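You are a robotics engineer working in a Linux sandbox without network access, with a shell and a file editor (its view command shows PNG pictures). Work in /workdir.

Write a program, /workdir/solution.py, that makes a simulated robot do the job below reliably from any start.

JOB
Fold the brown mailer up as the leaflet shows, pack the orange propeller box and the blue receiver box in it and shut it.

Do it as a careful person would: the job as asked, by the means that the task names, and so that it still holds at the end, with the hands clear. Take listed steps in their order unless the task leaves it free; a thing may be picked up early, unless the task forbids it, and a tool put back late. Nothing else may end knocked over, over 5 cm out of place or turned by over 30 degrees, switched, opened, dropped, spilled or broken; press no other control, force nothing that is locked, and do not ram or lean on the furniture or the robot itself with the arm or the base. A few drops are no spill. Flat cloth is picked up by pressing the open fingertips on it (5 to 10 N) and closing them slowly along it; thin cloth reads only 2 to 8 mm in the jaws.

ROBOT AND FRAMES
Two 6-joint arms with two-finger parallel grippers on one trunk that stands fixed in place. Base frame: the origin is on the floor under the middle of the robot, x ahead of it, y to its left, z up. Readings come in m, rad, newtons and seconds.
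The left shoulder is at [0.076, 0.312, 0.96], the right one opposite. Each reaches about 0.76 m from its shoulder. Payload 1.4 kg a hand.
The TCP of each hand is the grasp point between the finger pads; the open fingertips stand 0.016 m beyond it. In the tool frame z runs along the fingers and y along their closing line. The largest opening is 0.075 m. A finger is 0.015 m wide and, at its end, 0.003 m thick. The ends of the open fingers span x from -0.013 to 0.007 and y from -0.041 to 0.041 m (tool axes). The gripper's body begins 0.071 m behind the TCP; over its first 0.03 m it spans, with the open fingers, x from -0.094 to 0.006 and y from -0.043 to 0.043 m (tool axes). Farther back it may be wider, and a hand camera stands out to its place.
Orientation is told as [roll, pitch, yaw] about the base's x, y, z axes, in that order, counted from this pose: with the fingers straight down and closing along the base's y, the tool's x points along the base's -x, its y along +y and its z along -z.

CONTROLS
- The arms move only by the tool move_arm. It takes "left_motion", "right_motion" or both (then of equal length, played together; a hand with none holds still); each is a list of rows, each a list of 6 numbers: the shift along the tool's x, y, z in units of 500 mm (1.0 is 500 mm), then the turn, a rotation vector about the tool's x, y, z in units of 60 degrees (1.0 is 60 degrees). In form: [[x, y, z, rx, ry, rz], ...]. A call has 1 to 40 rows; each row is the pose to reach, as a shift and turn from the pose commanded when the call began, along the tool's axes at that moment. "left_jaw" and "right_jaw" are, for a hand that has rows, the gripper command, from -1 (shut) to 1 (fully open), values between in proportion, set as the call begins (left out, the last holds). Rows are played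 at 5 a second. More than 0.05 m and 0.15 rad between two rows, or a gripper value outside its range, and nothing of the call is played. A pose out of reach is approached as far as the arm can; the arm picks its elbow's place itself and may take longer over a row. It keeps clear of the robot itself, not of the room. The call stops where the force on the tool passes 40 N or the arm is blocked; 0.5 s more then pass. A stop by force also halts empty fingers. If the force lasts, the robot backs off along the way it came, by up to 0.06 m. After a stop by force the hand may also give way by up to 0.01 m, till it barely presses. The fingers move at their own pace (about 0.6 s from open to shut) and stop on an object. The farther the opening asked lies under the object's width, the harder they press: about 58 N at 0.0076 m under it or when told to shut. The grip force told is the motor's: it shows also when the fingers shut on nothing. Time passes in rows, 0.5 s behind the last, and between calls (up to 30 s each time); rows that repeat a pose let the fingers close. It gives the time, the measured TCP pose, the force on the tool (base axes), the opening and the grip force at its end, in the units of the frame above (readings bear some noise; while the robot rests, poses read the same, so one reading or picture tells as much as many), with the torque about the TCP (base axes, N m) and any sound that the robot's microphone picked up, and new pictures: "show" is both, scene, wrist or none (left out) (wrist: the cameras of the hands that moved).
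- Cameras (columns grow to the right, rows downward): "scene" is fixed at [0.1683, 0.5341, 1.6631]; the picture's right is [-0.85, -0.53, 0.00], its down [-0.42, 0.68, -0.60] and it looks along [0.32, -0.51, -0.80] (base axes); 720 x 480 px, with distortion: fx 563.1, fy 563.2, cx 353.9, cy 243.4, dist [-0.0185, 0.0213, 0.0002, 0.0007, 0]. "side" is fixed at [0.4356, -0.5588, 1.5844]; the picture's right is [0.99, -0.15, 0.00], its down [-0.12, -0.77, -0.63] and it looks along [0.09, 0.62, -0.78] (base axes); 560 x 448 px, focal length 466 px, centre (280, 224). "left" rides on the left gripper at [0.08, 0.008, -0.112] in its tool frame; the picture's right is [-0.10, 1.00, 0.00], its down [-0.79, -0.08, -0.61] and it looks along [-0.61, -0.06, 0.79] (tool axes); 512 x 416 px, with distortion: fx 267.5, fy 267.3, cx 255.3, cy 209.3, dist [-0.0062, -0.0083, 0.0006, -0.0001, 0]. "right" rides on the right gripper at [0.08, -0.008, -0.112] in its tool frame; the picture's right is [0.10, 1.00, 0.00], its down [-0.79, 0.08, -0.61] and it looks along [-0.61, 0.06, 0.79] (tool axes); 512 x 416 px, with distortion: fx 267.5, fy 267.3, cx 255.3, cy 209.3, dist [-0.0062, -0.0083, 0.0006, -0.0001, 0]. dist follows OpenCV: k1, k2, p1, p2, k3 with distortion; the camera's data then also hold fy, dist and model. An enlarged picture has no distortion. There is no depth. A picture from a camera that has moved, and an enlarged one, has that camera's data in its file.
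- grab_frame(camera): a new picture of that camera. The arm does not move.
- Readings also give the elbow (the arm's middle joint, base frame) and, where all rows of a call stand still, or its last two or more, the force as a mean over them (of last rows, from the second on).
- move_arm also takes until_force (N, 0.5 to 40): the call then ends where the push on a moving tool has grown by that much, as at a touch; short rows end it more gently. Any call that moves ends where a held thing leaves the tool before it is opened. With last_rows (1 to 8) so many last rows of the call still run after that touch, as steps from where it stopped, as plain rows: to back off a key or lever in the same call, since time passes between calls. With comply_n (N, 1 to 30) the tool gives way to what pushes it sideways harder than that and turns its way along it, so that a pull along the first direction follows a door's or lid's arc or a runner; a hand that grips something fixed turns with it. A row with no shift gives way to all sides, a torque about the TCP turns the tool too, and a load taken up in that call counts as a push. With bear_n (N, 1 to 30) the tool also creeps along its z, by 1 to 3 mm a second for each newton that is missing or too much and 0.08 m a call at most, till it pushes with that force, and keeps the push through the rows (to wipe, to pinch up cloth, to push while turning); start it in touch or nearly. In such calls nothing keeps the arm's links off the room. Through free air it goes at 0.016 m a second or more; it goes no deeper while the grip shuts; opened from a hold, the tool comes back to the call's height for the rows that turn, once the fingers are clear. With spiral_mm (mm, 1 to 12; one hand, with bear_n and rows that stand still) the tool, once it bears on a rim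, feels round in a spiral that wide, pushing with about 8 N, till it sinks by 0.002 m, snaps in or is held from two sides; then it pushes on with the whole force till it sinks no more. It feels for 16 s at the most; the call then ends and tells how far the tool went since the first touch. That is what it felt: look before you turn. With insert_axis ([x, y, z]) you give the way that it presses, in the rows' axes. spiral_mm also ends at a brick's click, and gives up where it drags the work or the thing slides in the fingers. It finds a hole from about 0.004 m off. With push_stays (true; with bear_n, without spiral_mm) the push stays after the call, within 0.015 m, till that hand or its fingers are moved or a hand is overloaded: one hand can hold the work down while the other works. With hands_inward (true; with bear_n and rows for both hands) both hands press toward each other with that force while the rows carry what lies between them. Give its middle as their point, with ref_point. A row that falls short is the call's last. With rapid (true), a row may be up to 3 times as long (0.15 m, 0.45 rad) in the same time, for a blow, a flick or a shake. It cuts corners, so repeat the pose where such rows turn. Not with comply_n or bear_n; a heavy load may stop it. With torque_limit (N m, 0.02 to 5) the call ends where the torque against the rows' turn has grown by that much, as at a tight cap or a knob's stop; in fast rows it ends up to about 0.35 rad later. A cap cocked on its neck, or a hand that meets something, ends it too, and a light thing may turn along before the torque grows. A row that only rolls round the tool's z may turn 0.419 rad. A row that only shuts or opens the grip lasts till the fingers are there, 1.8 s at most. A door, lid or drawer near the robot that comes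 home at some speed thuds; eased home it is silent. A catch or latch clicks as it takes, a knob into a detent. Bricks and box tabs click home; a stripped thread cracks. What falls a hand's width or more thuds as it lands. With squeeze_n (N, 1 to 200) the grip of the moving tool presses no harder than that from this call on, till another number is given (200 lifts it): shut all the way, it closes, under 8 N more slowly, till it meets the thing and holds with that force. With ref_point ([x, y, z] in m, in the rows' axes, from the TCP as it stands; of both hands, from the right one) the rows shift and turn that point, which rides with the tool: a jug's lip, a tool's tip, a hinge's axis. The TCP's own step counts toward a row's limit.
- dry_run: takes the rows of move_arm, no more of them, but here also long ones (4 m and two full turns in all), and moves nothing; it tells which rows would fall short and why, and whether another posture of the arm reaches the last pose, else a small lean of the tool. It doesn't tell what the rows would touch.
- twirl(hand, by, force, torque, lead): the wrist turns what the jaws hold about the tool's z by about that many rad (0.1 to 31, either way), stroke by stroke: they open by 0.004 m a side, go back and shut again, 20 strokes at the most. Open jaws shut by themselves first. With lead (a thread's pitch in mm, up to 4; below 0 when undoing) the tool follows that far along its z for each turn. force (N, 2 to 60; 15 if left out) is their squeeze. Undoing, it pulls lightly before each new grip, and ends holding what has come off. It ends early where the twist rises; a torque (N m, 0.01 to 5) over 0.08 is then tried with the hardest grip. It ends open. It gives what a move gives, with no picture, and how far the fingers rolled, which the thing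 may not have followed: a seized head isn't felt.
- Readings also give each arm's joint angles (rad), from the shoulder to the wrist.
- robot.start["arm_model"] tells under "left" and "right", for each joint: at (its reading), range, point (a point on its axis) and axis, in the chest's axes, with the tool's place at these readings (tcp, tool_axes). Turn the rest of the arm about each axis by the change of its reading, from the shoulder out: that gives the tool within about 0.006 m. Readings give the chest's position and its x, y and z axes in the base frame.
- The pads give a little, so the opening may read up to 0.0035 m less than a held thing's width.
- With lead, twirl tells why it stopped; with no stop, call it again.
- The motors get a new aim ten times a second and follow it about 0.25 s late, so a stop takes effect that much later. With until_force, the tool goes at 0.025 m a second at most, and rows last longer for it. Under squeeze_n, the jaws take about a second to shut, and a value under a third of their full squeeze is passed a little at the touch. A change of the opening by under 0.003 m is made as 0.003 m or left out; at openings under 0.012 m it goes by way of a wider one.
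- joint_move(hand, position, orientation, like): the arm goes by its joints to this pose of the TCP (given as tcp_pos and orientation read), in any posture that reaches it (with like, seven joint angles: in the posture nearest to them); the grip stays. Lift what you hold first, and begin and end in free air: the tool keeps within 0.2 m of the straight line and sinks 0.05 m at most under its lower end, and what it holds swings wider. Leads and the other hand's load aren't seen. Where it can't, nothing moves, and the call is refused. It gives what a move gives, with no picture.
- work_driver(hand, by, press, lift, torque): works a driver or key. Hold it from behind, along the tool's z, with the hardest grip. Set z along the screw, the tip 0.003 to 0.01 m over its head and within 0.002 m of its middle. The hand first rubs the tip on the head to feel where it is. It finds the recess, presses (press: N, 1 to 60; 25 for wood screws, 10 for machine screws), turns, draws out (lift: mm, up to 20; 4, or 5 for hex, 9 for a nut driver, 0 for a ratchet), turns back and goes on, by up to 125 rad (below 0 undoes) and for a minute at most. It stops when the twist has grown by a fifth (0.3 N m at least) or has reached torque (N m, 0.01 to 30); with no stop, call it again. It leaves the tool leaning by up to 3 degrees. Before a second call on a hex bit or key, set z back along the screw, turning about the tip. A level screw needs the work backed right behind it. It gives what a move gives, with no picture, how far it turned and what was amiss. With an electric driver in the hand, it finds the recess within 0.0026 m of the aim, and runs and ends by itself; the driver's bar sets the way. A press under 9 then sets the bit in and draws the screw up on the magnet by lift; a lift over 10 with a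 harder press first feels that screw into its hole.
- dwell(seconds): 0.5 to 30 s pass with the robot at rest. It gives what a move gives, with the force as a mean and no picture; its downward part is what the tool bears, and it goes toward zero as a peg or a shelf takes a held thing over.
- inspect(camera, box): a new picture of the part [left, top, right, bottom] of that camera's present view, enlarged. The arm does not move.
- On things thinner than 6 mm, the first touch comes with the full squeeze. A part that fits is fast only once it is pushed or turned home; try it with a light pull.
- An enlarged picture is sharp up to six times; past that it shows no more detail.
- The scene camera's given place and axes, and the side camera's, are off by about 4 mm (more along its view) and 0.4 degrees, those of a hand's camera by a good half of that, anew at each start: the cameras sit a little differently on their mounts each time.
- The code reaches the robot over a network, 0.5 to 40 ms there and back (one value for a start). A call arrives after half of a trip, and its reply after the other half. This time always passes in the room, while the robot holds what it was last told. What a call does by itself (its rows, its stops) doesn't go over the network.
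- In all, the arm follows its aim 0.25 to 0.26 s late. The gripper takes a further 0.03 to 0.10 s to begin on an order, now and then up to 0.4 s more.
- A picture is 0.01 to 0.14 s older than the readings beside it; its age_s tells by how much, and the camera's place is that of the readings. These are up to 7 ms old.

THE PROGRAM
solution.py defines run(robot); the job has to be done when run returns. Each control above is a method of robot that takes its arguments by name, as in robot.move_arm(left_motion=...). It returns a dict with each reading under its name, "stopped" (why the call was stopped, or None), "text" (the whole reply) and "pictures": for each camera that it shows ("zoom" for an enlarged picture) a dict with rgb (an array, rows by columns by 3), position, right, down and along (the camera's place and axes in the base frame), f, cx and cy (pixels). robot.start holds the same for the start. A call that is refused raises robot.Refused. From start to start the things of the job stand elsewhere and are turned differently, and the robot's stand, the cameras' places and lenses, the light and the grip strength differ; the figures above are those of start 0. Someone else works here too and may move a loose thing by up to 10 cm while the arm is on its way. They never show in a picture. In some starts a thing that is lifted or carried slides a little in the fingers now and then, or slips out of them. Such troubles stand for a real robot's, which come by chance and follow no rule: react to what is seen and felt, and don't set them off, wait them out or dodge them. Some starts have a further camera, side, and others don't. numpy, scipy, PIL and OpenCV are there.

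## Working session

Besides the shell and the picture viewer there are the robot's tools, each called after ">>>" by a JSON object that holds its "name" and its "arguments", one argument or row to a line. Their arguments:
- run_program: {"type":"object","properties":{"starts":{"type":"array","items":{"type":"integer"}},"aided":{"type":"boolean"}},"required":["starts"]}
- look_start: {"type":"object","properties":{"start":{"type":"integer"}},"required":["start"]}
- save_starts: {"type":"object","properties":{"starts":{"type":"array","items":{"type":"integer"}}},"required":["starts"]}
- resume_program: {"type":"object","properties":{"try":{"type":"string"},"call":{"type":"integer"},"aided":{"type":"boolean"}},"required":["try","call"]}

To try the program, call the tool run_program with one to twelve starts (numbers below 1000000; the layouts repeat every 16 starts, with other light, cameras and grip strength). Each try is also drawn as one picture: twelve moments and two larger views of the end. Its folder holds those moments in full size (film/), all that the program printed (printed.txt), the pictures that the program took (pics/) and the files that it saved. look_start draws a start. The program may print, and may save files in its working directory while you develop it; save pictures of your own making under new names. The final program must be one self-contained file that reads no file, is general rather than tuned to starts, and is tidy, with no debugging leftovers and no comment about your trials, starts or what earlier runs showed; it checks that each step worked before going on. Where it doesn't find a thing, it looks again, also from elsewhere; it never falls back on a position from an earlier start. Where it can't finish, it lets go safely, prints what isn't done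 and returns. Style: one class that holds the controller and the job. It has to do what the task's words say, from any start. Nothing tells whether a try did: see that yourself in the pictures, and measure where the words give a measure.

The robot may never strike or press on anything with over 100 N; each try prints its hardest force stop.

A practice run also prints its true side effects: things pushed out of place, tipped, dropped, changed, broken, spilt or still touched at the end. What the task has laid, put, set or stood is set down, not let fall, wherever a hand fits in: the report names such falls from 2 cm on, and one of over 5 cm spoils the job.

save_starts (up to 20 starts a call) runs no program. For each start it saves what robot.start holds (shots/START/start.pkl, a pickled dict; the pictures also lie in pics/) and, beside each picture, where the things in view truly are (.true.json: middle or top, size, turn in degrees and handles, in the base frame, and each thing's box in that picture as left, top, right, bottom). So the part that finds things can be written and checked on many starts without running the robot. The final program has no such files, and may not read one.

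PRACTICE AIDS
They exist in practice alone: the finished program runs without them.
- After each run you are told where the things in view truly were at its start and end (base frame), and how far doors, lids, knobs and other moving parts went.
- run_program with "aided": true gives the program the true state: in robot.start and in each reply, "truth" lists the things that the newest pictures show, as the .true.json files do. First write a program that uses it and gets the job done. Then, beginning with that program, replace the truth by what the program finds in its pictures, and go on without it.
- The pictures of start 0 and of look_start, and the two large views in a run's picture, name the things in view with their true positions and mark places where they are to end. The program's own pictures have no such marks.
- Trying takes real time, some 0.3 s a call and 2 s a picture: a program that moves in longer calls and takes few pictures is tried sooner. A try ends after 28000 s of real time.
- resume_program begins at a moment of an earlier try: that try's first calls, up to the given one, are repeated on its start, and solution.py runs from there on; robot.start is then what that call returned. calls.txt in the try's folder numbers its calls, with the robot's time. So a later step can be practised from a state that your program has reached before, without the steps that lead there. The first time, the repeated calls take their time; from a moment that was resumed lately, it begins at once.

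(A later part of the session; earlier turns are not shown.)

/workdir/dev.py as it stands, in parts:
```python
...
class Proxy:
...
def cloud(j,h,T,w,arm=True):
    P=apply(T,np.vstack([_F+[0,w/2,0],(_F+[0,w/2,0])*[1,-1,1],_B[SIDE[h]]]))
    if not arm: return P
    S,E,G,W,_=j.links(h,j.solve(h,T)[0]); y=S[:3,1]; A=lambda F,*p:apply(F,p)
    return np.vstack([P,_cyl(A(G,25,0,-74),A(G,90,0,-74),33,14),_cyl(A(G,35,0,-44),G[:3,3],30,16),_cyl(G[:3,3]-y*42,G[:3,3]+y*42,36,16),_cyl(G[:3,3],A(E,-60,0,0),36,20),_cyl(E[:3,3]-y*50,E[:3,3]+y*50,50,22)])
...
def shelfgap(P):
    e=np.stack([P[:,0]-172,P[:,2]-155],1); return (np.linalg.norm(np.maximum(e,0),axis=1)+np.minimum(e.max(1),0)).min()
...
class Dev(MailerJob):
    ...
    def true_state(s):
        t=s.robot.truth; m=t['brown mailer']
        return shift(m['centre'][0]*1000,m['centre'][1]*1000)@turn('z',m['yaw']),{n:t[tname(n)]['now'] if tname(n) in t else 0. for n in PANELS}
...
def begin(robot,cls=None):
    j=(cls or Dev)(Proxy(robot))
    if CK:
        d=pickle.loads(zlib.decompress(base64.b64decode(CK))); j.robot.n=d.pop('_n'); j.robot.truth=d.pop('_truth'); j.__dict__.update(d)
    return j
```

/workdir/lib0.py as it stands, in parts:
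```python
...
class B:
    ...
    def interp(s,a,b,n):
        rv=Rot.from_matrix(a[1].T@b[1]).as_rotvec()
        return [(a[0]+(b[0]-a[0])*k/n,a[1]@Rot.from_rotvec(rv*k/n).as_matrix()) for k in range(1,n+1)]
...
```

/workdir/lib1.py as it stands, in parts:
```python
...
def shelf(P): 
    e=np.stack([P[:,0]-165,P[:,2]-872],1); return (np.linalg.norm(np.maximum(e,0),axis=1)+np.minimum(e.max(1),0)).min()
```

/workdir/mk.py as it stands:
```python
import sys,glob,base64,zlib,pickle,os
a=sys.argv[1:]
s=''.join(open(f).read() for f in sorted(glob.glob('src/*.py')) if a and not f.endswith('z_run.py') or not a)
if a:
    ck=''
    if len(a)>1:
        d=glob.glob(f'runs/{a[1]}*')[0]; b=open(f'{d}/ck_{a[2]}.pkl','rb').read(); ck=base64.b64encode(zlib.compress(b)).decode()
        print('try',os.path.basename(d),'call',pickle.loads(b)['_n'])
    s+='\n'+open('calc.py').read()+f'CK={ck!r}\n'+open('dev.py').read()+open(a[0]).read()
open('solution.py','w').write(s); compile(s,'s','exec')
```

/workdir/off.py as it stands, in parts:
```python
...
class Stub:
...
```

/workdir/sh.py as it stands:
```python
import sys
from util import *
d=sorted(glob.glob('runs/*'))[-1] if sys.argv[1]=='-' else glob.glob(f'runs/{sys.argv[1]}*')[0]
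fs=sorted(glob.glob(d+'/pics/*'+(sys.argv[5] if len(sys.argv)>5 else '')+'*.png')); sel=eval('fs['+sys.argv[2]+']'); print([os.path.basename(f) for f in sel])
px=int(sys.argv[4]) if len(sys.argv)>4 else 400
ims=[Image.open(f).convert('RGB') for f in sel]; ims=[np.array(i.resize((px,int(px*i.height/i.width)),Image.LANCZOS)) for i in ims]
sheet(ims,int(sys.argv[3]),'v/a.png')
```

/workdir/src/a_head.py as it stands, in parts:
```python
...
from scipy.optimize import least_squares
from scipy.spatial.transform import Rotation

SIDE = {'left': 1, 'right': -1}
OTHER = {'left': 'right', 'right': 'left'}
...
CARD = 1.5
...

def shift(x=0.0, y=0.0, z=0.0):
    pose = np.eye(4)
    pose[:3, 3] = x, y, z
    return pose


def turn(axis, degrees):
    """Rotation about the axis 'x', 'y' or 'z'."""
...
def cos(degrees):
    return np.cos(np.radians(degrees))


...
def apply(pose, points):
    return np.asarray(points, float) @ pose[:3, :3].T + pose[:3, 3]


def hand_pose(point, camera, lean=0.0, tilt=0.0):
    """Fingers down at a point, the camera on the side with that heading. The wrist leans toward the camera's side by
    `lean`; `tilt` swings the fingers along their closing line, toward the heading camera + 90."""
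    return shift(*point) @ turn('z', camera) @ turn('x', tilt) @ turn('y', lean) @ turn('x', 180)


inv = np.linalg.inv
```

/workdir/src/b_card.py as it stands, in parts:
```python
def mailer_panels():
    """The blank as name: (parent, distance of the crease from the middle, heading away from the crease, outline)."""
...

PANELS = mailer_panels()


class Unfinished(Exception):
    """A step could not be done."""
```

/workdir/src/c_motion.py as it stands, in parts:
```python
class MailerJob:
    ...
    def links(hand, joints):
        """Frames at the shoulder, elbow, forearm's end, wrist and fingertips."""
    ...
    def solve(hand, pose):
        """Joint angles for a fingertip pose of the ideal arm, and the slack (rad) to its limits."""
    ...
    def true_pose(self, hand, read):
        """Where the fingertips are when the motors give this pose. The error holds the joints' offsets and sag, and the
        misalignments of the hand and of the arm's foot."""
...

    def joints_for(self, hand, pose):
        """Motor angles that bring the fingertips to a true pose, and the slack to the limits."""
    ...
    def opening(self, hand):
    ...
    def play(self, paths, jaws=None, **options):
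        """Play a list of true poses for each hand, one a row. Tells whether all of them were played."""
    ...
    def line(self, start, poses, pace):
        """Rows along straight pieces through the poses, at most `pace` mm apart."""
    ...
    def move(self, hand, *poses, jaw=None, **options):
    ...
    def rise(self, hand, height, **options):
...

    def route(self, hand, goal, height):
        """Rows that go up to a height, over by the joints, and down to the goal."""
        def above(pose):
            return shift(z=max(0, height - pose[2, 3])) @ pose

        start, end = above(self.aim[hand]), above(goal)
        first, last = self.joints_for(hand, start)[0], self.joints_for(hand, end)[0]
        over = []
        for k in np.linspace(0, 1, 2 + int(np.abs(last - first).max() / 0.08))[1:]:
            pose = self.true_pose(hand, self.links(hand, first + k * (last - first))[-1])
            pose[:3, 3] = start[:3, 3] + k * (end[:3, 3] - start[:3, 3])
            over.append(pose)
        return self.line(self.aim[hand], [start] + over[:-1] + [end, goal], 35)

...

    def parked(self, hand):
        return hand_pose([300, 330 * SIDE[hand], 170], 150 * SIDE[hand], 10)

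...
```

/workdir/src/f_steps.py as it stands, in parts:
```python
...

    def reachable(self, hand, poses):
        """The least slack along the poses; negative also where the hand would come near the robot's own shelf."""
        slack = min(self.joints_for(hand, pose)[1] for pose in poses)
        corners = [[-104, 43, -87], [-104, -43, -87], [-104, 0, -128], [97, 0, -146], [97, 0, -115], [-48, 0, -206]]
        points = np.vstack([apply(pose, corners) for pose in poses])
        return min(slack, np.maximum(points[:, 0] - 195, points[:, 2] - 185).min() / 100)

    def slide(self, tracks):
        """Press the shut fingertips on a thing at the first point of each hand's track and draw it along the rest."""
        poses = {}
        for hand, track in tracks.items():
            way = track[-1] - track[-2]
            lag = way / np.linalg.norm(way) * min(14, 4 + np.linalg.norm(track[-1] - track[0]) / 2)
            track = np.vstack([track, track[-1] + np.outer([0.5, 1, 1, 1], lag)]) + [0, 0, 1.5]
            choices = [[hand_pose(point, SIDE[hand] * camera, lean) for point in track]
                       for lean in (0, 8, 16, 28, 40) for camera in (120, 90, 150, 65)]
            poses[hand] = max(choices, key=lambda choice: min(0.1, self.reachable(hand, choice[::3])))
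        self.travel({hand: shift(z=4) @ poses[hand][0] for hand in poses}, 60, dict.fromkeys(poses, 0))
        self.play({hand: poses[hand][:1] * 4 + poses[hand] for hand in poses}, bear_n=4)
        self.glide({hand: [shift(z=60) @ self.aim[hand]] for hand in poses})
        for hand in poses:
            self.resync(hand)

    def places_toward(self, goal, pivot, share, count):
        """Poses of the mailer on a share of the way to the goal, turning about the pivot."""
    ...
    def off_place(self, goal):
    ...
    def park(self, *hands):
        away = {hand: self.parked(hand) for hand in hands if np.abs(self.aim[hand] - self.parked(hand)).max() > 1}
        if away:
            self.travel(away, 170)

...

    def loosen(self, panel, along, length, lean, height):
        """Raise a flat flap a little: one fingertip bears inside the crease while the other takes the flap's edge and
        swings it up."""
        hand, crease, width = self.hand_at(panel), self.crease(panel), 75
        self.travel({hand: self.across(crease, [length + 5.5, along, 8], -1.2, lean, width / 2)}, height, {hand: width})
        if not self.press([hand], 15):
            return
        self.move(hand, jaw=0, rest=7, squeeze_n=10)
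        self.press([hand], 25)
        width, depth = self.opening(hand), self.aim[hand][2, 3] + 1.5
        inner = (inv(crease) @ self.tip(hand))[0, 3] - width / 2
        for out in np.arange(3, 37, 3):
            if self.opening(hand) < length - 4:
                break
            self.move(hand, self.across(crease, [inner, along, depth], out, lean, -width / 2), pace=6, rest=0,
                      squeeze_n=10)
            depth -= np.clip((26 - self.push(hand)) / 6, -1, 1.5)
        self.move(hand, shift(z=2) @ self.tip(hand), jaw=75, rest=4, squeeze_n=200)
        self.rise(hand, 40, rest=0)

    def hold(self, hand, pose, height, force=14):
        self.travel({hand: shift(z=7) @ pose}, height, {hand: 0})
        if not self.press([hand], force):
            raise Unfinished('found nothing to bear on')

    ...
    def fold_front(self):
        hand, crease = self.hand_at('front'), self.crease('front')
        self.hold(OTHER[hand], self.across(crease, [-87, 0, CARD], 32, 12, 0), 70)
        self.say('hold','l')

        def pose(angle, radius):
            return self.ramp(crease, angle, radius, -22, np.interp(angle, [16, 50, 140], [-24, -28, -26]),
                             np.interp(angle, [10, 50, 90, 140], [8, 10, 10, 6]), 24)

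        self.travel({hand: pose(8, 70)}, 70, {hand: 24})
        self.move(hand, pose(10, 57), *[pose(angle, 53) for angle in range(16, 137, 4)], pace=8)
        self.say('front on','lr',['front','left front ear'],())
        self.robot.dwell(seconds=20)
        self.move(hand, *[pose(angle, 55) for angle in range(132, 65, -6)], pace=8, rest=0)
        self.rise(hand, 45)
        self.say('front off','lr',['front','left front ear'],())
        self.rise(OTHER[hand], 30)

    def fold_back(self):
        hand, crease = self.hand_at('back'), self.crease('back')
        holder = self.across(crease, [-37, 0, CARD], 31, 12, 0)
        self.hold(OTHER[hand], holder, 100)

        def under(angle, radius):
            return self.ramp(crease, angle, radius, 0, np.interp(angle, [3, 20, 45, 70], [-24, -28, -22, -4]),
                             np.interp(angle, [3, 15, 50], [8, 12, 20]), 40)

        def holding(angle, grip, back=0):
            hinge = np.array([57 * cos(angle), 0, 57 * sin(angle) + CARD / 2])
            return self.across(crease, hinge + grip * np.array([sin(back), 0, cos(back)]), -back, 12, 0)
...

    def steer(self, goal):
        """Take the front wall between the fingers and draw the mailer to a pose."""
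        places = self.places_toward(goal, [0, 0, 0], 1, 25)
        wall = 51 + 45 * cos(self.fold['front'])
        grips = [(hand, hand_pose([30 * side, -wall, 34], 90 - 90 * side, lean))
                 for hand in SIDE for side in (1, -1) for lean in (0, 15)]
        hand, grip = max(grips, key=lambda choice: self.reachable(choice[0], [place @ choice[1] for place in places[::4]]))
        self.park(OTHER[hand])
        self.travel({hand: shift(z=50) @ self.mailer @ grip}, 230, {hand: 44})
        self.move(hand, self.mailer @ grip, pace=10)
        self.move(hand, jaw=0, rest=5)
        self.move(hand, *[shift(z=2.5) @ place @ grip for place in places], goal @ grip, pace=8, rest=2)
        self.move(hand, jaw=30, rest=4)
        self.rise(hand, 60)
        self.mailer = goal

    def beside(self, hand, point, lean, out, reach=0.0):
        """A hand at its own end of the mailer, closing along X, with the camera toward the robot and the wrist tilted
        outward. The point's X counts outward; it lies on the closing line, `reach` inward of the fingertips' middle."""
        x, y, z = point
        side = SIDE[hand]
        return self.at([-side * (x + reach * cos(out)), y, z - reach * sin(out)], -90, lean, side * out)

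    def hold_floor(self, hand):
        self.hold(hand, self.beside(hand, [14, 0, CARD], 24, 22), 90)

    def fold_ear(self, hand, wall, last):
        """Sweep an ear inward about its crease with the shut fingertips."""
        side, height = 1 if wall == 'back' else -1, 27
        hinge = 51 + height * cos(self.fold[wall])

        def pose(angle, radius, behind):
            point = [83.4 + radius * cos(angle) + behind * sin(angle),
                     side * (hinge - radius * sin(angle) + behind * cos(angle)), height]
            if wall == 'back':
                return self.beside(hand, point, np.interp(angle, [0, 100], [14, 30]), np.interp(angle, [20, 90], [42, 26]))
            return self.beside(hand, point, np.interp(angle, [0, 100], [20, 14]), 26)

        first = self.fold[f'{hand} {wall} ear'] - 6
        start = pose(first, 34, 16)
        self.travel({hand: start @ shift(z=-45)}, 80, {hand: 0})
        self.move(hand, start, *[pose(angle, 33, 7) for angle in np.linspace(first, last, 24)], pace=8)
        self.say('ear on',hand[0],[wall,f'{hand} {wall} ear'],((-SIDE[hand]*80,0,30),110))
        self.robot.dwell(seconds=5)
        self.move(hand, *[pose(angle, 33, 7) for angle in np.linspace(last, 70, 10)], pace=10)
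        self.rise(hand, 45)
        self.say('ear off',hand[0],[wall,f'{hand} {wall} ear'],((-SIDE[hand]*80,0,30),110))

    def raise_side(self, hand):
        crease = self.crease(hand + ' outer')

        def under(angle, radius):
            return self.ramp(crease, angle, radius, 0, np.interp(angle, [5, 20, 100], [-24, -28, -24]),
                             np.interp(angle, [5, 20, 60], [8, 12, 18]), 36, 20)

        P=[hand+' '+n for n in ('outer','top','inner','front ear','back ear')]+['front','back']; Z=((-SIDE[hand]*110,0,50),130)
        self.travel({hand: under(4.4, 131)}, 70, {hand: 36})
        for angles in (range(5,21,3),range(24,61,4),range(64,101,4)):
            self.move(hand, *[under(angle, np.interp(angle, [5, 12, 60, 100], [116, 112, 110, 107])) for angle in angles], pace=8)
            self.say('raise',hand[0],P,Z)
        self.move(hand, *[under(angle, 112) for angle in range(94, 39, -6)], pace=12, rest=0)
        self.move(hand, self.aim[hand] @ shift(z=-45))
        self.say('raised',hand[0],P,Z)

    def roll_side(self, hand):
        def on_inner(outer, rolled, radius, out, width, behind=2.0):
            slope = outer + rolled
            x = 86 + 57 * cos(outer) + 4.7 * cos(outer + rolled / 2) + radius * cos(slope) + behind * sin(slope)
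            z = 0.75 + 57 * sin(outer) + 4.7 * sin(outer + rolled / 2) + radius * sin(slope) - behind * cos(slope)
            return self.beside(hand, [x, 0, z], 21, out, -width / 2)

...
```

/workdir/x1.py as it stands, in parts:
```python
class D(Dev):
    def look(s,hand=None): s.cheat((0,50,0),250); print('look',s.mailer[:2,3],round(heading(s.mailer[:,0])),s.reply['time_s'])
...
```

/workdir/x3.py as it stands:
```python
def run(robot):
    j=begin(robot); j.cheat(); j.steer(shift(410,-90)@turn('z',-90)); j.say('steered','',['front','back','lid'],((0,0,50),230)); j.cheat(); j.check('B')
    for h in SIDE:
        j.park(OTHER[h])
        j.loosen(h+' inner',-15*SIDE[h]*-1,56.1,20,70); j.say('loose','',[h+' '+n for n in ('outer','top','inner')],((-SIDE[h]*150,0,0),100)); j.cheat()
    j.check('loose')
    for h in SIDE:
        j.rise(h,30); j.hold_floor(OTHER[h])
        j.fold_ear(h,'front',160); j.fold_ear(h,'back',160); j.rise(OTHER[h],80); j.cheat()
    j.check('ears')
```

```bash
cd /workdir && python - <<'EOF'
import re
s=open('src/c_motion.py').read()
i=s.index("    def route(self, hand, goal, height):"); k=s.index("    def parked(self, hand):")
s=s[:i]+'''    def balls(self, hand, pose, width):
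        """Centres and radii of balls that cover the hand and the forearm."""
        _, elbow, forearm, *_ = self.links(hand, self.solve(hand, pose)[0])
        half = np.vstack([FINGER_BALLS + [0, width / 2, 0, 0], BODY_BALLS])
        both = np.vstack([half, half * [1, -1, 1, 1]])
        arm = [apply(forearm, [60, 0, -74]), forearm[:3, 3], *apply(elbow, [[-60, 0, z] for z in (180, 120, 60)])]
        return np.vstack([np.c_[apply(pose, both[:, :3]), both[:, 3]], np.c_[arm, [42, 52, 38, 38, 38]]])

    @staticmethod
    def shelf_gap(balls):
        return (np.maximum(balls[:, 0] - SHELF[0], balls[:, 2] - SHELF[1]) - balls[:, 3]).min()

    def reachable(self, hand, poses):
        """The least slack along the poses; negative also where the hand would come near the robot's own shelf."""
        return min(min(self.joints_for(hand, pose)[1], self.shelf_gap(self.balls(hand, pose, 20)) / 100 - 0.08) for pose in poses)

    def obstacles(self, hands):
        """Balls that cover the raised card and those hands."""
        frames = panel_frames(self.fold)
        card = np.vstack([apply(self.mailer @ frames[name], points) for name, points in PANEL_POINTS.items()])
        card = card[card[:, 2] > 15]
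        return np.vstack([np.c_[card, np.full(len(card), 4)], [[0, 0, -999, 0]],
                          *[self.balls(hand, self.aim[hand], self.opening(hand)) for hand in hands]])

    def gap(self, hand, pose, width, obstacles):
        balls = self.balls(hand, pose, width)
        apart = cdist(balls[:, :3], obstacles[:, :3]) - balls[:, 3:] - obstacles[:, 3]
        return min(apart.min(), self.shelf_gap(balls), (balls[:, 2] - balls[:, 3]).min() - 20)

    def route(self, hand, goal, width, obstacles):
        """The rows of the freest of several ways to the goal: up, over by the joints, and down."""
        def over(start, end):
            first, last = self.joints_for(hand, start)[0], self.joints_for(hand, end)[0]
            for k in np.linspace(0, 1, 2 + int(np.abs(last - first).max() / 0.08))[1:-1]:
                pose = self.true_pose(hand, self.links(hand, first + k * (last - first))[-1])
                pose[:3, 3] = start[:3, 3] + k * (end[:3, 3] - start[:3, 3])
                yield pose
            yield end

        def cost(rows):
            slack = min(self.joints_for(hand, pose)[1] for pose in rows)
            return len(rows) + 1e6 * max(0, -slack) + sum(max(0, 30 - self.gap(hand, pose, width, obstacles)) ** 2 / 20 for pose in rows)

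        best = np.inf, None
        for via in ([], [hand_pose([320, self.mailer[1, 3] + 150 * SIDE[hand], 140], 150 * SIDE[hand], 15)], [self.parked(hand)]):
            for height in (70, 110, 150):
                stops = [shift(z=max(0, height - pose[2, 3])) @ pose for pose in (self.aim[hand], *via, goal)]
                rows = self.line(self.aim[hand], [stops[0], *[pose for leg in zip(stops, stops[1:]) for pose in over(*leg)], goal], 35)
                best = min(best, (cost(rows), rows), key=lambda choice: choice[0])
            if best[0] < 150:
                break
        return best[1]

    def travel(self, goals, jaws=None):
        """Bring the hands to their goals through free air."""
        obstacles = self.obstacles([hand for hand in SIDE if hand not in goals])
        routes = {hand: self.route(hand, goal, (jaws or {}).get(hand, self.opening(hand)), obstacles) for hand, goal in goals.items()}
        return self.play({hand: rows + rows[-1:] for hand, rows in routes.items()}, jaws, squeeze_n=200)

'''+s[k:]
open('src/c_motion.py','w').write(s)

s=open('src/a_head.py').read()
s=s.replace("from scipy.spatial.transform","from scipy.spatial.distance import cdist\nfrom scipy.spatial.transform")
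s=s.replace("\n\n\ndef shift(","""
SHELF = 172, 155
FINGER_BALLS = np.array([[-2, 2, -7, 8], [-10, 4, -26, 17], [-22, 6, -50, 26], [-55, 8, -72, 26], [-14, 10, -72, 22]])
BODY_BALLS = np.array([[-80, 24, -96, 26], [-14, 24, -94, 24], [-48, 0, -135, 34], [-48, 0, -185, 36], [40, 0, -129, 14],
                       [82, 6, -130, 22]])


def shift(""",1)
open('src/a_head.py','w').write(s)

s=open('src/b_card.py').read()
s=s.replace('''PANELS = mailer_panels()
''','''def points_within(outline, step):
    low, high = outline.min(0), outline.max(0)
    grid = np.stack(np.meshgrid(*[np.linspace(a, b, 2 + int((b - a) / step)) for a, b in zip(low[:2], high[:2])]), -1)
    border = outline[:, :2].astype(np.float32)
    return np.vstack([outline, *[[x, y, 0] for x, y in grid.reshape(-1, 2) if cv2.pointPolygonTest(border, (x, y), True) > -0.5]])


def panel_frames(fold):
    """For each panel, the pose that takes its middle plane from the flat blank to its place at these fold angles."""
    frames = {}
    for name, (parent, distance, away, _) in PANELS.items():
        crease = turn('z', away) @ shift(distance)
        frames[name] = frames[parent] @ crease @ turn('y', -fold[name]) @ inv(crease) if parent else shift(z=CARD / 2)
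    return frames


PANELS = mailer_panels()
PANEL_POINTS = {name: points_within(panel[3], 16) for name, panel in PANELS.items()}
''')
open('src/b_card.py','w').write(s)

s=open('src/f_steps.py').read()
i=s.index("    def reachable"); k=s.index("    def slide(self")
s=s[:i]+s[k:]
s=s.replace("for hand in poses}, 60, dict","for hand in poses}, dict").replace("self.travel(away, 170)","self.travel(away)")
s=re.sub(r"(self\.travel\(\{hand: .*\}), (\d+|height), (\{hand: \w+\}\))",r"\1, \3",s)
s=s.replace("def loosen(self, panel, along, length, lean, height)","def loosen(self, panel, along, length, lean)").replace("def hold(self, hand, pose, height, force=14)","def hold(self, hand, pose, force=14)")
s=s.replace("32, 12, 0), 70)","32, 12, 0))").replace("holder, 100)","holder)").replace("24, 22), 90)","24, 22))")
open('src/f_steps.py','w').write(s)
EOF
grep -n "travel(\|\.hold(" src/f_steps.py; sed -i 's/56.1,20,70)/56.1,20)/' x3.py; python mk.py x3.py 037 back
```

```text
13:        self.travel({hand: shift(z=4) @ poses[hand][0] for hand in poses}, dict.fromkeys(poses, 0))
71:            self.travel(away)
94:        self.travel({hand: self.across(crease, [length + 5.5, along, 8], -1.2, lean, width / 2)}, {hand: width})
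111:        self.travel({hand: shift(z=7) @ pose}, {hand: 0})
122:        self.hold(OTHER[hand], self.across(crease, [-87, 0, CARD], 32, 12, 0))
129:        self.travel({hand: pose(8, 70)}, {hand: 24})
141:        self.hold(OTHER[hand], holder)
155:        self.travel({hand: under(2.6, 221)}, {hand: 40})
179:        self.travel({hand: shift(z=50) @ self.mailer @ grip}, {hand: 44})
195:        self.hold(hand, self.beside(hand, [14, 0, CARD], 24, 22))
211:        self.travel({hand: start @ shift(z=-45)}, {hand: 0})
227:        self.travel({hand: under(4.4, 131)}, {hand: 36})
245:        self.travel({hand: start @ shift(z=-30)}, {hand: 60})
try 037_start2 call 122
```

>>> {"name": "resume_program", "arguments": {
  "try": "037_start2",
  "call": 122,
  "aided": true
}}

```text
start 2: the program crashed; ended at 217 s after 2 calls; force stops 0; side effects: none; picture: runs/039_start2/film.png
truly, at the start (base frame, m): brown mailer middle [0.392, -0.06, 0.741], turned -84.0 degrees; orange propeller box middle [0.579, 0.179, 0.748], turned 143.0 degrees; brown mailer inside top [0.396, -0.06, 0.742], turned -84.0 degrees; blue receiver box middle [0.53, -0.328, 0.748], turned -76.0 degrees; arm middle [0.406, 0.555, 0.763], turned -140.0 degrees; gold thumb nut middle [0.459, 0.546, 0.768], turned -90.0 degrees; top deck middle [0.459, 0.6, 0.766], turned -90.0 degrees; carbon bottom plate middle [0.459, 0.6, 0.754], turned -90.0 degrees; scrap tray middle [0.469, 0.345, 0.755], turned -90.0 degrees; arm middle [0.512, 0.555, 0.763], turned -40.0 degrees; arm middle [0.406, 0.645, 0.763], turned 140.0 degrees; gold thumb nut middle [0.459, 0.654, 0.768], turned -90.0 degrees; quadcopter motor middle [0.334, -0.57, 0.754], turned 30.0 degrees; quadcopter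 motor middle [0.334, -0.635, 0.754], turned -50.0 degrees; yellow flight battery middle [0.409, -0.565, 0.75], turned -78.0 degrees; arm middle [0.512, 0.645, 0.763], turned 40.0 degrees
truly, at the end (base frame, m): brown mailer middle [0.392, -0.101, 0.741], turned -6.0 degrees; orange propeller box middle [0.579, 0.179, 0.748], turned 143.0 degrees; brown mailer inside top [0.393, -0.097, 0.742], turned -6.0 degrees; blue receiver box middle [0.53, -0.328, 0.748], turned -76.0 degrees; brown mailer tuck flap middle [0.404, 0.009, 0.913], turned to 8.2 degrees (shut 90.0, open 0.0); brown mailer lid middle [0.401, -0.018, 0.842], turned to -11.1 degrees (shut 90.0, open 0.0); brown mailer left lid wing middle [0.303, -0.007, 0.843], turned to 0.2 degrees (shut 90.0, open 0.0); brown mailer right lid wing middle [0.5, -0.028, 0.843], turned to 0.2 degrees (shut 90.0, open 0.0); brown mailer back wall middle [0.399, -0.044, 0.769], turned to 77.6 degrees (shut 90.0, open 0.0); brown mailer left back ear middle [0.294, -0.033, 0.767], turned to -0.5 degrees (shut 90.0, open 0.0); brown mailer left front ear middle [0.282, -0.145, 0.768], turned to -11.0 degrees (shut 90.0, open 0.0); brown mailer front wall middle [0.387, -0.152, 0.769], turned to 87.9 degrees (shut 90.0, open 0.0); brown mailer right back ear middle [0.504, -0.055, 0.767], turned to -0.5 degrees (shut 90.0, open 0.0); brown mailer left outer wall middle [0.279, -0.088, 0.741], turned to 0.1 degrees (shut 90.0, open 0.0); brown mailer left wall top middle [0.248, -0.085, 0.741], turned to -0.0 degrees (shut 90.0, open 0.0); brown mailer right outer wall middle [0.506, -0.113, 0.741], turned to 0.2 degrees (shut 90.0, open 0.0)
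truly, parts that move: brown mailer tuck flap turns from 90 (shut) to 0 (open) degrees: 8.2 at the start, 8.2 to 8.2 on the way, 8.2 at the end; brown mailer front wall turns from 90 (shut) to 0 (open) degrees: 87.9 at the start, 87.9 to 87.9 on the way, 87.9 at the end; brown mailer lid turns from 90 (shut) to 0 (open) degrees: -11.1 at the start, -11.1 to -11.1 on the way, -11.1 at the end; brown mailer right front ear turns from 90 (shut) to 0 (open) degrees: -11 at the start, -11 to -11 on the way, -11 at the end; brown mailer left front ear turns from 90 (shut) to 0 (open) degrees: -11 at the start, -11 to -11 on the way, -11 at the end; brown mailer left lid wing turns from 90 (shut) to 0 (open) degrees: 0.2 at the start, 0.2 to 0.2 on the way, 0.2 at the end; brown mailer right lid wing turns from 90 (shut) to 0 (open) degrees: 0.2 at the start, 0.2 to 0.2 on the way, 0.2 at the end; brown mailer right outer wall turns from 90 (shut) to 0 (open) degrees: 0.2 at the start, 0.2 to 0.2 on the way, 0.2 at the end
WARN 125 ['left'] {'gap': 32.21, 'shelf': 63.16, 'slack': -0.13}
Traceback (most recent call last):
  File "solution.py", line 713, in run
    j=begin(robot); j.cheat(); j.steer(shift(410,-90)@turn('z',-90)); j.say('steered','',['front','back','lid'],((0,0,50),230)); j.cheat(); j.check('B')
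                               ~~~~~~~^^^^^^^^^^^^^^^^^^^^^^^^^^^^^^
  File "solution.py", line 526, in steer
    self.travel({hand: shift(z=50) @ self.mailer @ grip}, {hand: 44})
    ~~~~~~~~~~~^^^^^^^^^^^^^^^^^^^^^^^^^^^^^^^^^^^^^^^^^^^^^^^^^^^^^^
  File "solution.py", line 328, in travel
    return self.play({hand: rows + rows[-1:] for hand, rows in routes.items()}, jaws, squeeze_n=200)
           ~~~~~~~~~^^^^^^^^^^^^^^^^^^^^^^^^^^^^^^^^^^^^^^^^^^^^^^^^^^^^^^^^^^^^^^^^^^^^^^^^^^^^^^^^
  File "solution.py", line 679, in play
    return MailerJob.play(s,paths,jaws,**o)
           ~~~~~~~~~~~~~~^^^^^^^^^^^^^^^^^^
  File "solution.py", line 228, in play
    raise Unfinished(f'the {hand} arm cannot reach')
<run_path>.Unfinished: the left arm cannot reach
```

```bash
cd /workdir && cat >> off.py <<'EOF'
class Off(Dev):
    """ideal robot, no physics"""
    def play(s,paths,jaws=None,**o):
        n=max(map(len,paths.values())); w={h:(jaws or {}).get(h,s.opening(h)) for h in SIDE}; lo=dict(gap=999,shelf=999,slack=9); s.robot.n+=1
        for i in sorted({*range(0,n,2),n-1}):
            T={h:paths[h][min(i,len(paths[h])-1)] if h in paths else s.aim[h] for h in SIDE}
            P={h:cloud(s,h,T[h],w[h]) for h in SIDE}
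            lo['gap']=min(lo['gap'],cKDTree(P['left']).query(P['right'][::2],distance_upper_bound=40)[0].min())
            for h in paths: lo['shelf']=min(lo['shelf'],shelfgap(P[h])); lo['slack']=min(lo['slack'],s.joints_for(h,T[h])[1])
        if lo['gap']<14 or lo['shelf']<6 or lo['slack']<.04:
            import traceback; print('WARN',[f'{f.name}:{f.lineno}' for f in traceback.extract_stack()[-5:-1]],list(paths),{k:round(float(v),2) for k,v in lo.items()})
        for h in paths: s.aim[h]=paths[h][-1]; s.reply[h+'_grip_width']=w[h]/1000
        return True
    def tip(s,h): return s.aim[h] if hasattr(s,'aim') else MailerJob.tip(s,h)
    def press(s,*a,**k): return True
    def say(s,*a,**k): pass
    def cheat(s,*a,**k): pass
    def resync(s,h): pass
    def check(s,n): pass
def offjob(run=None,ck=None,i=2):
    st=Stub(i); st.dwell=lambda **k:None; j=Off(Proxy(st)); j.reply=dict(j.reply)
    if run:
        d=pickle.load(open(glob.glob(f'/workdir/runs/{run}*/ck_{ck}.pkl')[0],'rb')); j.robot.n=d.pop('_n'); j.robot.truth=d.pop('_truth'); j.__dict__.update(d); j.mailer,j.fold=j.true_state()
    return j
EOF
cat > t.py <<'EOF'
from off import *
j=offjob('037','back')
for h in SIDE: print(h,j.aim[h][:3,3],j.joints_for(h,j.aim[h])[0].round(2).tolist(),j.joints_for(h,j.aim[h])[1])
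for z in (100,130,160,190,220):
  print(z,[[round(j.joints_for('left',hand_pose([x,y,z],150,lean))[1],2) for lean in (0,15,30)] for x,y in ((300,330),(400,0),(400,-140),(320,60))])
EOF
python t.py
```

```text
left [384.4   9.7 218.6] [0.65, 0.43, 1.34, 0.98, 1.46, 0.52] 0.5060634133374866
right [ 379.1 -229.3   80. ] [-0.08, 0.3, 2.21, 0.34, 1.03, 0.16] 0.8438756761590449
100 [[np.float64(0.72), np.float64(0.63), np.float64(0.44)], [np.float64(0.23), np.float64(0.72), np.float64(1.16)], [np.float64(-1.34), np.float64(-0.34), np.float64(0.59)], [np.float64(0.56), np.float64(0.91), np.float64(0.8)]]
130 [[np.float64(0.6), np.float64(0.71), np.float64(0.53)], [np.float64(0.1), np.float64(0.62), np.float64(1.06)], [np.float64(-1.48), np.float64(-0.48), np.float64(0.47)], [np.float64(0.46), np.float64(0.8), np.float64(0.87)]]
160 [[np.float64(0.47), np.float64(0.64), np.float64(0.63)], [np.float64(-0.09), np.float64(0.51), np.float64(0.95)], [np.float64(-1.64), np.float64(-0.64), np.float64(0.31)], [np.float64(0.35), np.float64(0.68), np.float64(0.95)]]
190 [[np.float64(0.35), np.float64(0.52), np.float64(0.67)], [np.float64(-0.24), np.float64(0.39), np.float64(0.83)], [np.float64(-1.83), np.float64(-0.84), np.float64(0.13)], [np.float64(0.23), np.float64(0.57), np.float64(0.9)]]
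220 [[np.float64(0.23), np.float64(0.4), np.float64(0.55)], [np.float64(-0.43), np.float64(0.25), np.float64(0.72)], [np.float64(-2.05), np.float64(-1.06), np.float64(-0.08)], [np.float64(0.11), np.float64(0.45), np.float64(0.78)]]
```

```bash
cd /workdir && python - <<'EOF'
s=open('src/f_steps.py').read()
i=s.index("    def steer(self"); k=s.index("    def beside(self")
s=s[:i]+'''    def steer(self, goal):
        """Take the front wall between the fingers and draw the mailer to a pose."""
        grips = [(hand, hand_pose([30 * side, -51 - 45 * cos(self.fold['front']), 34], 90 - 90 * side, lean))
                 for hand in SIDE for side in (1, -1) for lean in (0, 15, 30)]
        for _ in range(5):
            if not self.off_place(goal):
                return
            for share in (1, 0.6, 0.3):
                places = self.places_toward(goal, [0, 0, 0], share, 25)
                slacks = [self.reachable(hand, [shift(z=z) @ place @ grip for place in places[::6] for z in (0, 60)])
                          for hand, grip in grips]
                if max(slacks) > 0.05:
                    break
            hand, grip = grips[np.argmax(slacks)]
            self.park(OTHER[hand])
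            self.travel({hand: shift(z=50) @ self.mailer @ grip}, {hand: 44})
            self.move(hand, self.mailer @ grip, pace=10)
            self.move(hand, jaw=0, rest=5)
            self.move(hand, *[shift(z=2.5) @ place @ grip for place in places], places[-1] @ grip, pace=8, rest=2)
            self.move(hand, jaw=30, rest=4)
            self.rise(hand, 60)
            self.mailer = places[-1]
            self.look()
        raise Unfinished('the mailer would not turn into place')

'''+s[k:]
open('src/f_steps.py','w').write(s)
EOF
cat >> dev.py <<'EOF'
Dev.look=lambda s,*a:s.cheat((0,0,50),230)
EOF
cat > x3.py <<'EOF'
def go(j):
    j.cheat(); j.steer(shift(410,-90)@turn('z',-90)); j.say('steered','',['front','back','lid']); j.check('B')
    for h in SIDE:
        j.park(OTHER[h])
        j.loosen(h+' inner',15*SIDE[h],56.1,20); j.say('loose','',[h+' '+n for n in ('outer','top','inner')],((-SIDE[h]*150,0,0),100)); j.cheat()
    j.check('loose')
    for h in SIDE:
        j.hold_floor(OTHER[h])
        j.fold_ear(h,'front',160); j.fold_ear(h,'back',160); j.rise(OTHER[h],80); j.cheat()
    j.check('ears')
def run(robot): go(begin(robot))
EOF
cat > t.py <<'EOF'
from off import *
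exec(open('x3.py').read())
j=offjob('037','back'); go(j)
for h in SIDE:
    j.hold_floor(OTHER[h]); j.raise_side(h); j.rise(OTHER[h],80); j.fold[h+' outer']=40; j.fold[h+' inner']=10
for h in SIDE:
    j.hold_floor(OTHER[h]); j.roll_side(h); j.rise(OTHER[h],80)
EOF
time python t.py
```

```text
WARN ['<module>:3', 'go:9', 'fold_ear:567', 'travel:328'] ['left'] {'gap': 999.0, 'shelf': 4.29, 'slack': 0.55}
WARN ['<module>:3', 'go:9', 'fold_ear:567', 'travel:328'] ['right'] {'gap': 17.1, 'shelf': 4.29, 'slack': 0.47}
WARN ['<module>:5', 'raise_side:583', 'travel:328'] ['left'] {'gap': 6.2, 'shelf': 96.29, 'slack': 0.87}
WARN ['<module>:5', 'raise_side:583', 'travel:328'] ['right'] {'gap': 6.93, 'shelf': 96.29, 'slack': 0.87}
WARN ['<module>:7', 'roll_side:601', 'travel:328'] ['left'] {'gap': 1.26, 'shelf': 85.89, 'slack': 0.88}
WARN ['<module>:7', 'roll_side:605', 'move:266', 'glide:263'] ['left'] {'gap': 1.16, 'shelf': 95.12, 'slack': 1.16}
WARN ['<module>:7', 'roll_side:608', 'move:266', 'glide:263'] ['left'] {'gap': 4.83, 'shelf': 95.12, 'slack': 1.12}
WARN ['<module>:7', 'roll_side:608', 'move:266', 'glide:263'] ['left'] {'gap': 11.04, 'shelf': 95.12, 'slack': 1.09}
WARN ['<module>:7', 'roll_side:608', 'move:266', 'glide:263'] ['left'] {'gap': 13.65, 'shelf': 95.12, 'slack': 1.05}
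WARN ['<module>:7', 'roll_side:608', 'move:266', 'glide:263'] ['left'] {'gap': 12.25, 'shelf': 95.12, 'slack': 1.0}
WARN ['<module>:7', 'roll_side:610', 'move:266', 'glide:263'] ['left'] {'gap': 13.89, 'shelf': 95.12, 'slack': 0.99}
WARN ['<module>:7', 'roll_side:601', 'travel:328'] ['right'] {'gap': 1.26, 'shelf': 85.89, 'slack': 0.85}
WARN ['<module>:7', 'roll_side:605', 'move:266', 'glide:263'] ['right'] {'gap': 1.23, 'shelf': 95.12, 'slack': 0.92}
WARN ['<module>:7', 'roll_side:608', 'move:266', 'glide:263'] ['right'] {'gap': 3.28, 'shelf': 95.12, 'slack': 0.95}
WARN ['<module>:7', 'roll_side:608', 'move:266', 'glide:263'] ['right'] {'gap': 10.32, 'shelf': 95.12, 'slack': 0.95}
real	0m2.510s
user	0m2.666s
sys	0m0.040s
```

```bash
cd /workdir && python - <<'EOF'
s=open('src/f_steps.py').read()
s=s.replace("21, out, -width / 2)","21, out, width / 2)")
s=s.replace('''    def hold_floor(self, hand):
''','''    def stand_by(self, *hands):
        self.travel({hand: self.beside(hand, [175, 0, 135], 15, 20) for hand in hands})

    def hold_floor(self, hand):
        self.stand_by(OTHER[hand])
''')
s=s.replace("np.interp(angle, [0, 100], [20, 14]), 26)","14, 26)")
open('src/f_steps.py','w').write(s)
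EOF
sed -i 's/ j.rise(OTHER\[h\],80);//; s/; j.rise(OTHER\[h\],80)//' x3.py t.py; python t.py;  python mk.py x3.py 037 back
```

```text
try 037_start2 call 122
```

>>> {"name": "resume_program", "arguments": {
  "try": "037_start2",
  "call": 122,
  "aided": true
}}

```text
start 2: the program ran to its end; ended at 389 s after 95 calls; force stops 0; side effects: spares mailer is still touched; picture: runs/040_start2/film.png
truly, at the start (base frame, m): brown mailer middle [0.392, -0.06, 0.741], turned -84.0 degrees; orange propeller box middle [0.579, 0.179, 0.748], turned 143.0 degrees; brown mailer inside top [0.396, -0.06, 0.742], turned -84.0 degrees; blue receiver box middle [0.53, -0.328, 0.748], turned -76.0 degrees; arm middle [0.406, 0.555, 0.763], turned -140.0 degrees; gold thumb nut middle [0.459, 0.546, 0.768], turned -90.0 degrees; top deck middle [0.459, 0.6, 0.766], turned -90.0 degrees; carbon bottom plate middle [0.459, 0.6, 0.754], turned -90.0 degrees; scrap tray middle [0.469, 0.345, 0.755], turned -90.0 degrees; arm middle [0.512, 0.555, 0.763], turned -40.0 degrees; arm middle [0.406, 0.645, 0.763], turned 140.0 degrees; gold thumb nut middle [0.459, 0.654, 0.768], turned -90.0 degrees; quadcopter motor middle [0.334, -0.57, 0.754], turned 30.0 degrees; quadcopter motor middle [0.334, -0.635, 0.754], turned -50.0 degrees; yellow flight battery middle [0.409, -0.565, 0.75], turned -78.0 degrees; arm middle [0.512, 0.645, 0.763], turned 40.0 degrees
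truly, at the end (base frame, m): brown mailer middle [0.436, -0.091, 0.741], turned -91.0 degrees; orange propeller box middle [0.579, 0.179, 0.748], turned 143.0 degrees; brown mailer inside top [0.44, -0.091, 0.742], turned -91.0 degrees; blue receiver box middle [0.53, -0.328, 0.748], turned -76.0 degrees; brown mailer front wall middle [0.384, -0.09, 0.769], turned to 88.4 degrees (shut 90.0, open 0.0); brown mailer back wall middle [0.496, -0.091, 0.768], turned to 71.5 degrees (shut 90.0, open 0.0); brown mailer right front ear middle [0.384, -0.196, 0.768], turned to 1.8 degrees (shut 90.0, open 0.0); brown mailer right outer wall middle [0.435, -0.205, 0.741], turned to 0.0 degrees (shut 90.0, open 0.0); brown mailer right back ear middle [0.495, -0.197, 0.766], turned to -0.5 degrees (shut 90.0, open 0.0); brown mailer right wall top middle [0.435, -0.236, 0.741], turned to 1.1 degrees (shut 90.0, open 0.0); brown mailer right lid wing middle [0.527, -0.19, 0.841], turned to 0.1 degrees (shut 90.0, open 0.0); brown mailer left outer wall middle [0.437, 0.024, 0.741], turned to 0.3 degrees (shut 90.0, open 0.0); brown mailer left front ear middle [0.386, 0.015, 0.768], turned to 1.3 degrees (shut 90.0, open 0.0); brown mailer right inner wall middle [0.434, -0.266, 0.745], turned to 7.5 degrees (shut 90.0, open 0.0); brown mailer left back ear middle [0.497, 0.014, 0.766], turned to -0.5 degrees (shut 90.0, open 0.0); brown mailer lid middle [0.527, -0.092, 0.84], turned to -7.8 degrees (shut 90.0, open 0.0)
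truly, parts that move: brown mailer tuck flap turns from 90 (shut) to 0 (open) degrees: 8.2 at the start, 8.2 to 8.2 on the way, 8.2 at the end; brown mailer front wall turns from 90 (shut) to 0 (open) degrees: 87.9 at the start, 87.9 to 109.4 on the way, 88.4 at the end; brown mailer lid turns from 90 (shut) to 0 (open) degrees: -11.1 at the start, -11.1 to -7.8 on the way, -7.8 at the end; brown mailer right front ear turns from 90 (shut) to 0 (open) degrees: -11 at the start, -11 to 3.4 on the way, 1.8 at the end; brown mailer left front ear turns from 90 (shut) to 0 (open) degrees: -11 at the start, -11 to 4.6 on the way, 1.3 at the end; brown mailer left lid wing turns from 90 (shut) to 0 (open) degrees: 0.2 at the start, 0.1 to 0.2 on the way, 0.1 at the end; brown mailer right lid wing turns from 90 (shut) to 0 (open) degrees: 0.2 at the start, 0.1 to 0.2 on the way, 0.1 at the end; brown mailer right outer wall turns from 90 (shut) to 0 (open) degrees: 0.2 at the start, -0.2 to 0.4 on the way, 0 at the end
131 steered [88.4, 75.2, -9.9] [0. 0.] 0 0
CK B 131 t 233.1
153 loose [0.0, -1.5, 10.2] [ 0. -1.] 0 0
173 loose [0.1, -0.9, 7.1] [-3.  1.] 0 0
CK loose 174 t 292.1
182 ear on l [-56.3 -35.3  26.8] e [-1.5 -1.2 -0.2] F [1. 2. 0.] w 0.0 [107.9, 1.7] [-1. 15.] -10 0
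186 ear off l [-101.6  -25.1   71.4] e [-0.3 -1.8 -0.6] F [ 1.  0. -0.] w 0.0 [88.4, 1.8] [-2. 15.] -11 0
189 ear on l [-54.9  39.4  27.9] e [-0.1 -1.   0.9] F [-1. -2.  2.] w 0.0 [72.4, -0.5] [-2. 15.] -11 0
193 ear off l [-102.1   28.8   70.8] e [-0.8 -0.8 -1.2] F [ 0.  1. -0.] w 0.0 [72.4, -0.5] [-2. 15.] -11 0
WARN 203 ['right'] {'gap': 999.0, 'shelf': 1.25, 'slack': 0.46}
WARN 204 ['right'] {'gap': 999.0, 'shelf': 1.17, 'slack': 0.46}
205 ear on r [ 56.  -35.1  25.8] e [ 1.2 -1.2 -1.2] F [-1.  1. -1.] w 0.0 [109.4, 1.8] [-1. 16.] 10 0
209 ear off r [100.8 -25.   72.6] e [-0.5 -1.9  0.6] F [ 0.  0. -0.] w 0.0 [88.5, 1.8] [-0. 16.] 10 0
212 ear on r [54.8 40.7 27.7] e [ 0.  -0.6  0.7] F [ 0. -0.  1.] w 0.0 [71.5, -0.5] [-0. 16.] 10 0
216 ear off r [101.7  30.6  71.2] e [ 0.4  0.  -0.8] F [-1. -0. -2.] w 0.0 [71.5, -0.5] [-0. 16.] 10 0
CK ears 217 t 389.0
```

```bash
cd /workdir && ls runs/040*/pics; python sh.py - "3:11" 4 380
```

```text
148_zoom.json
148_zoom.png
149_zoom.json
149_zoom.png
158_zoom.json
158_zoom.png
182_zoom.json
182_zoom.png
183_zoom.json
183_zoom.png
203_zoom.json
203_zoom.png
204_zoom.json
204_zoom.png
213_zoom.json
213_zoom.png
218_zoom.json
218_zoom.png
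221_zoom.json
221_zoom.png
226_zoom.json
226_zoom.png
227_zoom.json
227_zoom.png
239_zoom.json
239_zoom.png
243_zoom.json
243_zoom.png
247_zoom.json
247_zoom.png
251_zoom.json
251_zoom.png
252_zoom.json
252_zoom.png
['182_zoom.png', '183_zoom.png', '203_zoom.png', '204_zoom.png', '213_zoom.png', '218_zoom.png', '221_zoom.png', '226_zoom.png']
```

View /workdir/v/a.png

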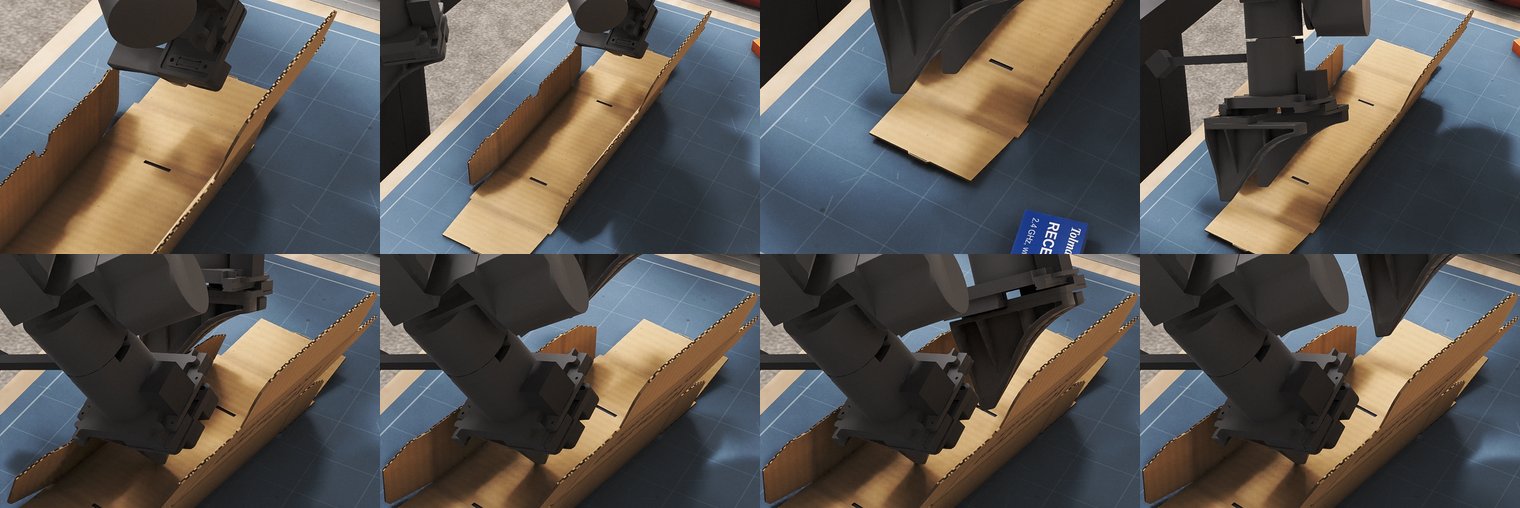

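```bash
cd /workdir && python - <<'EOF'
s=open('src/f_steps.py').read()
i=s.index("    def fold_ear(self"); k=s.index("    def raise_side(self")
s=s[:i]+'''    def fold_ear(self, hand, wall, last):
        """Sweep an ear inward with the shut fingertips, low down so that its wall hardly gives."""
        ear = f'{hand} {wall} ear'

        def pose(angle, behind=6):
            frame = panel_frames({**self.fold, ear: angle, wall: min(87, self.fold[wall]) - np.interp(angle, [90, 150], [0, 8])})[ear]
            x, y, z = apply(frame, [-SIDE[hand] * 119, 66 if wall == 'back' else -66, -behind])
            return self.beside(hand, [abs(x), y, z], 14, 45)

        first = self.fold[ear] - 3
        start = pose(first, 20)
        self.travel({hand: start @ shift(z=-40)}, {hand: 0})
        self.move(hand, start)
        for a,b in ((first,30),(30,70),(70,110),(110,last)):
            self.move(hand, *map(pose, np.linspace(a, b, 6)), pace=8)
            self.say('ear %d'%b,hand[0],[wall,ear],((-SIDE[hand]*80,0,30),110))
        self.robot.dwell(seconds=5)
        self.say('dwell','lr',[wall,ear],((-SIDE[hand]*80,0,30),110))
        self.move(hand, *map(pose, np.linspace(last, 60, 10)), pace=10)
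        self.move(hand, self.aim[hand] @ shift(z=-50))
        self.say('ear off','',[wall,ear],((-SIDE[hand]*80,0,30),110))

'''+s[k:]
s=s.replace("self.hold(hand, self.beside(hand, [14, 0, CARD], 24, 22))","self.hold(hand, self.beside(hand, [14, -20, CARD], 24, 22), 22)")
open('src/f_steps.py','w').write(s)
EOF
cat > x3.py <<'EOF'
def go(j):
    for h in SIDE:
        j.hold_floor(OTHER[h]); j.cheat()
        j.fold_ear(h,'front',160); j.cheat(); j.fold_ear(h,'back',160)
    j.check('ears')
def run(robot): go(begin(robot))
EOF
cat > t.py <<'EOF'
from off import *
exec(open('x3.py').read())
j=offjob('040','loose'); go(j)
EOF
python t.py;  python mk.py x3.py 040 loose
```

```text
try 040_start2 call 174
```

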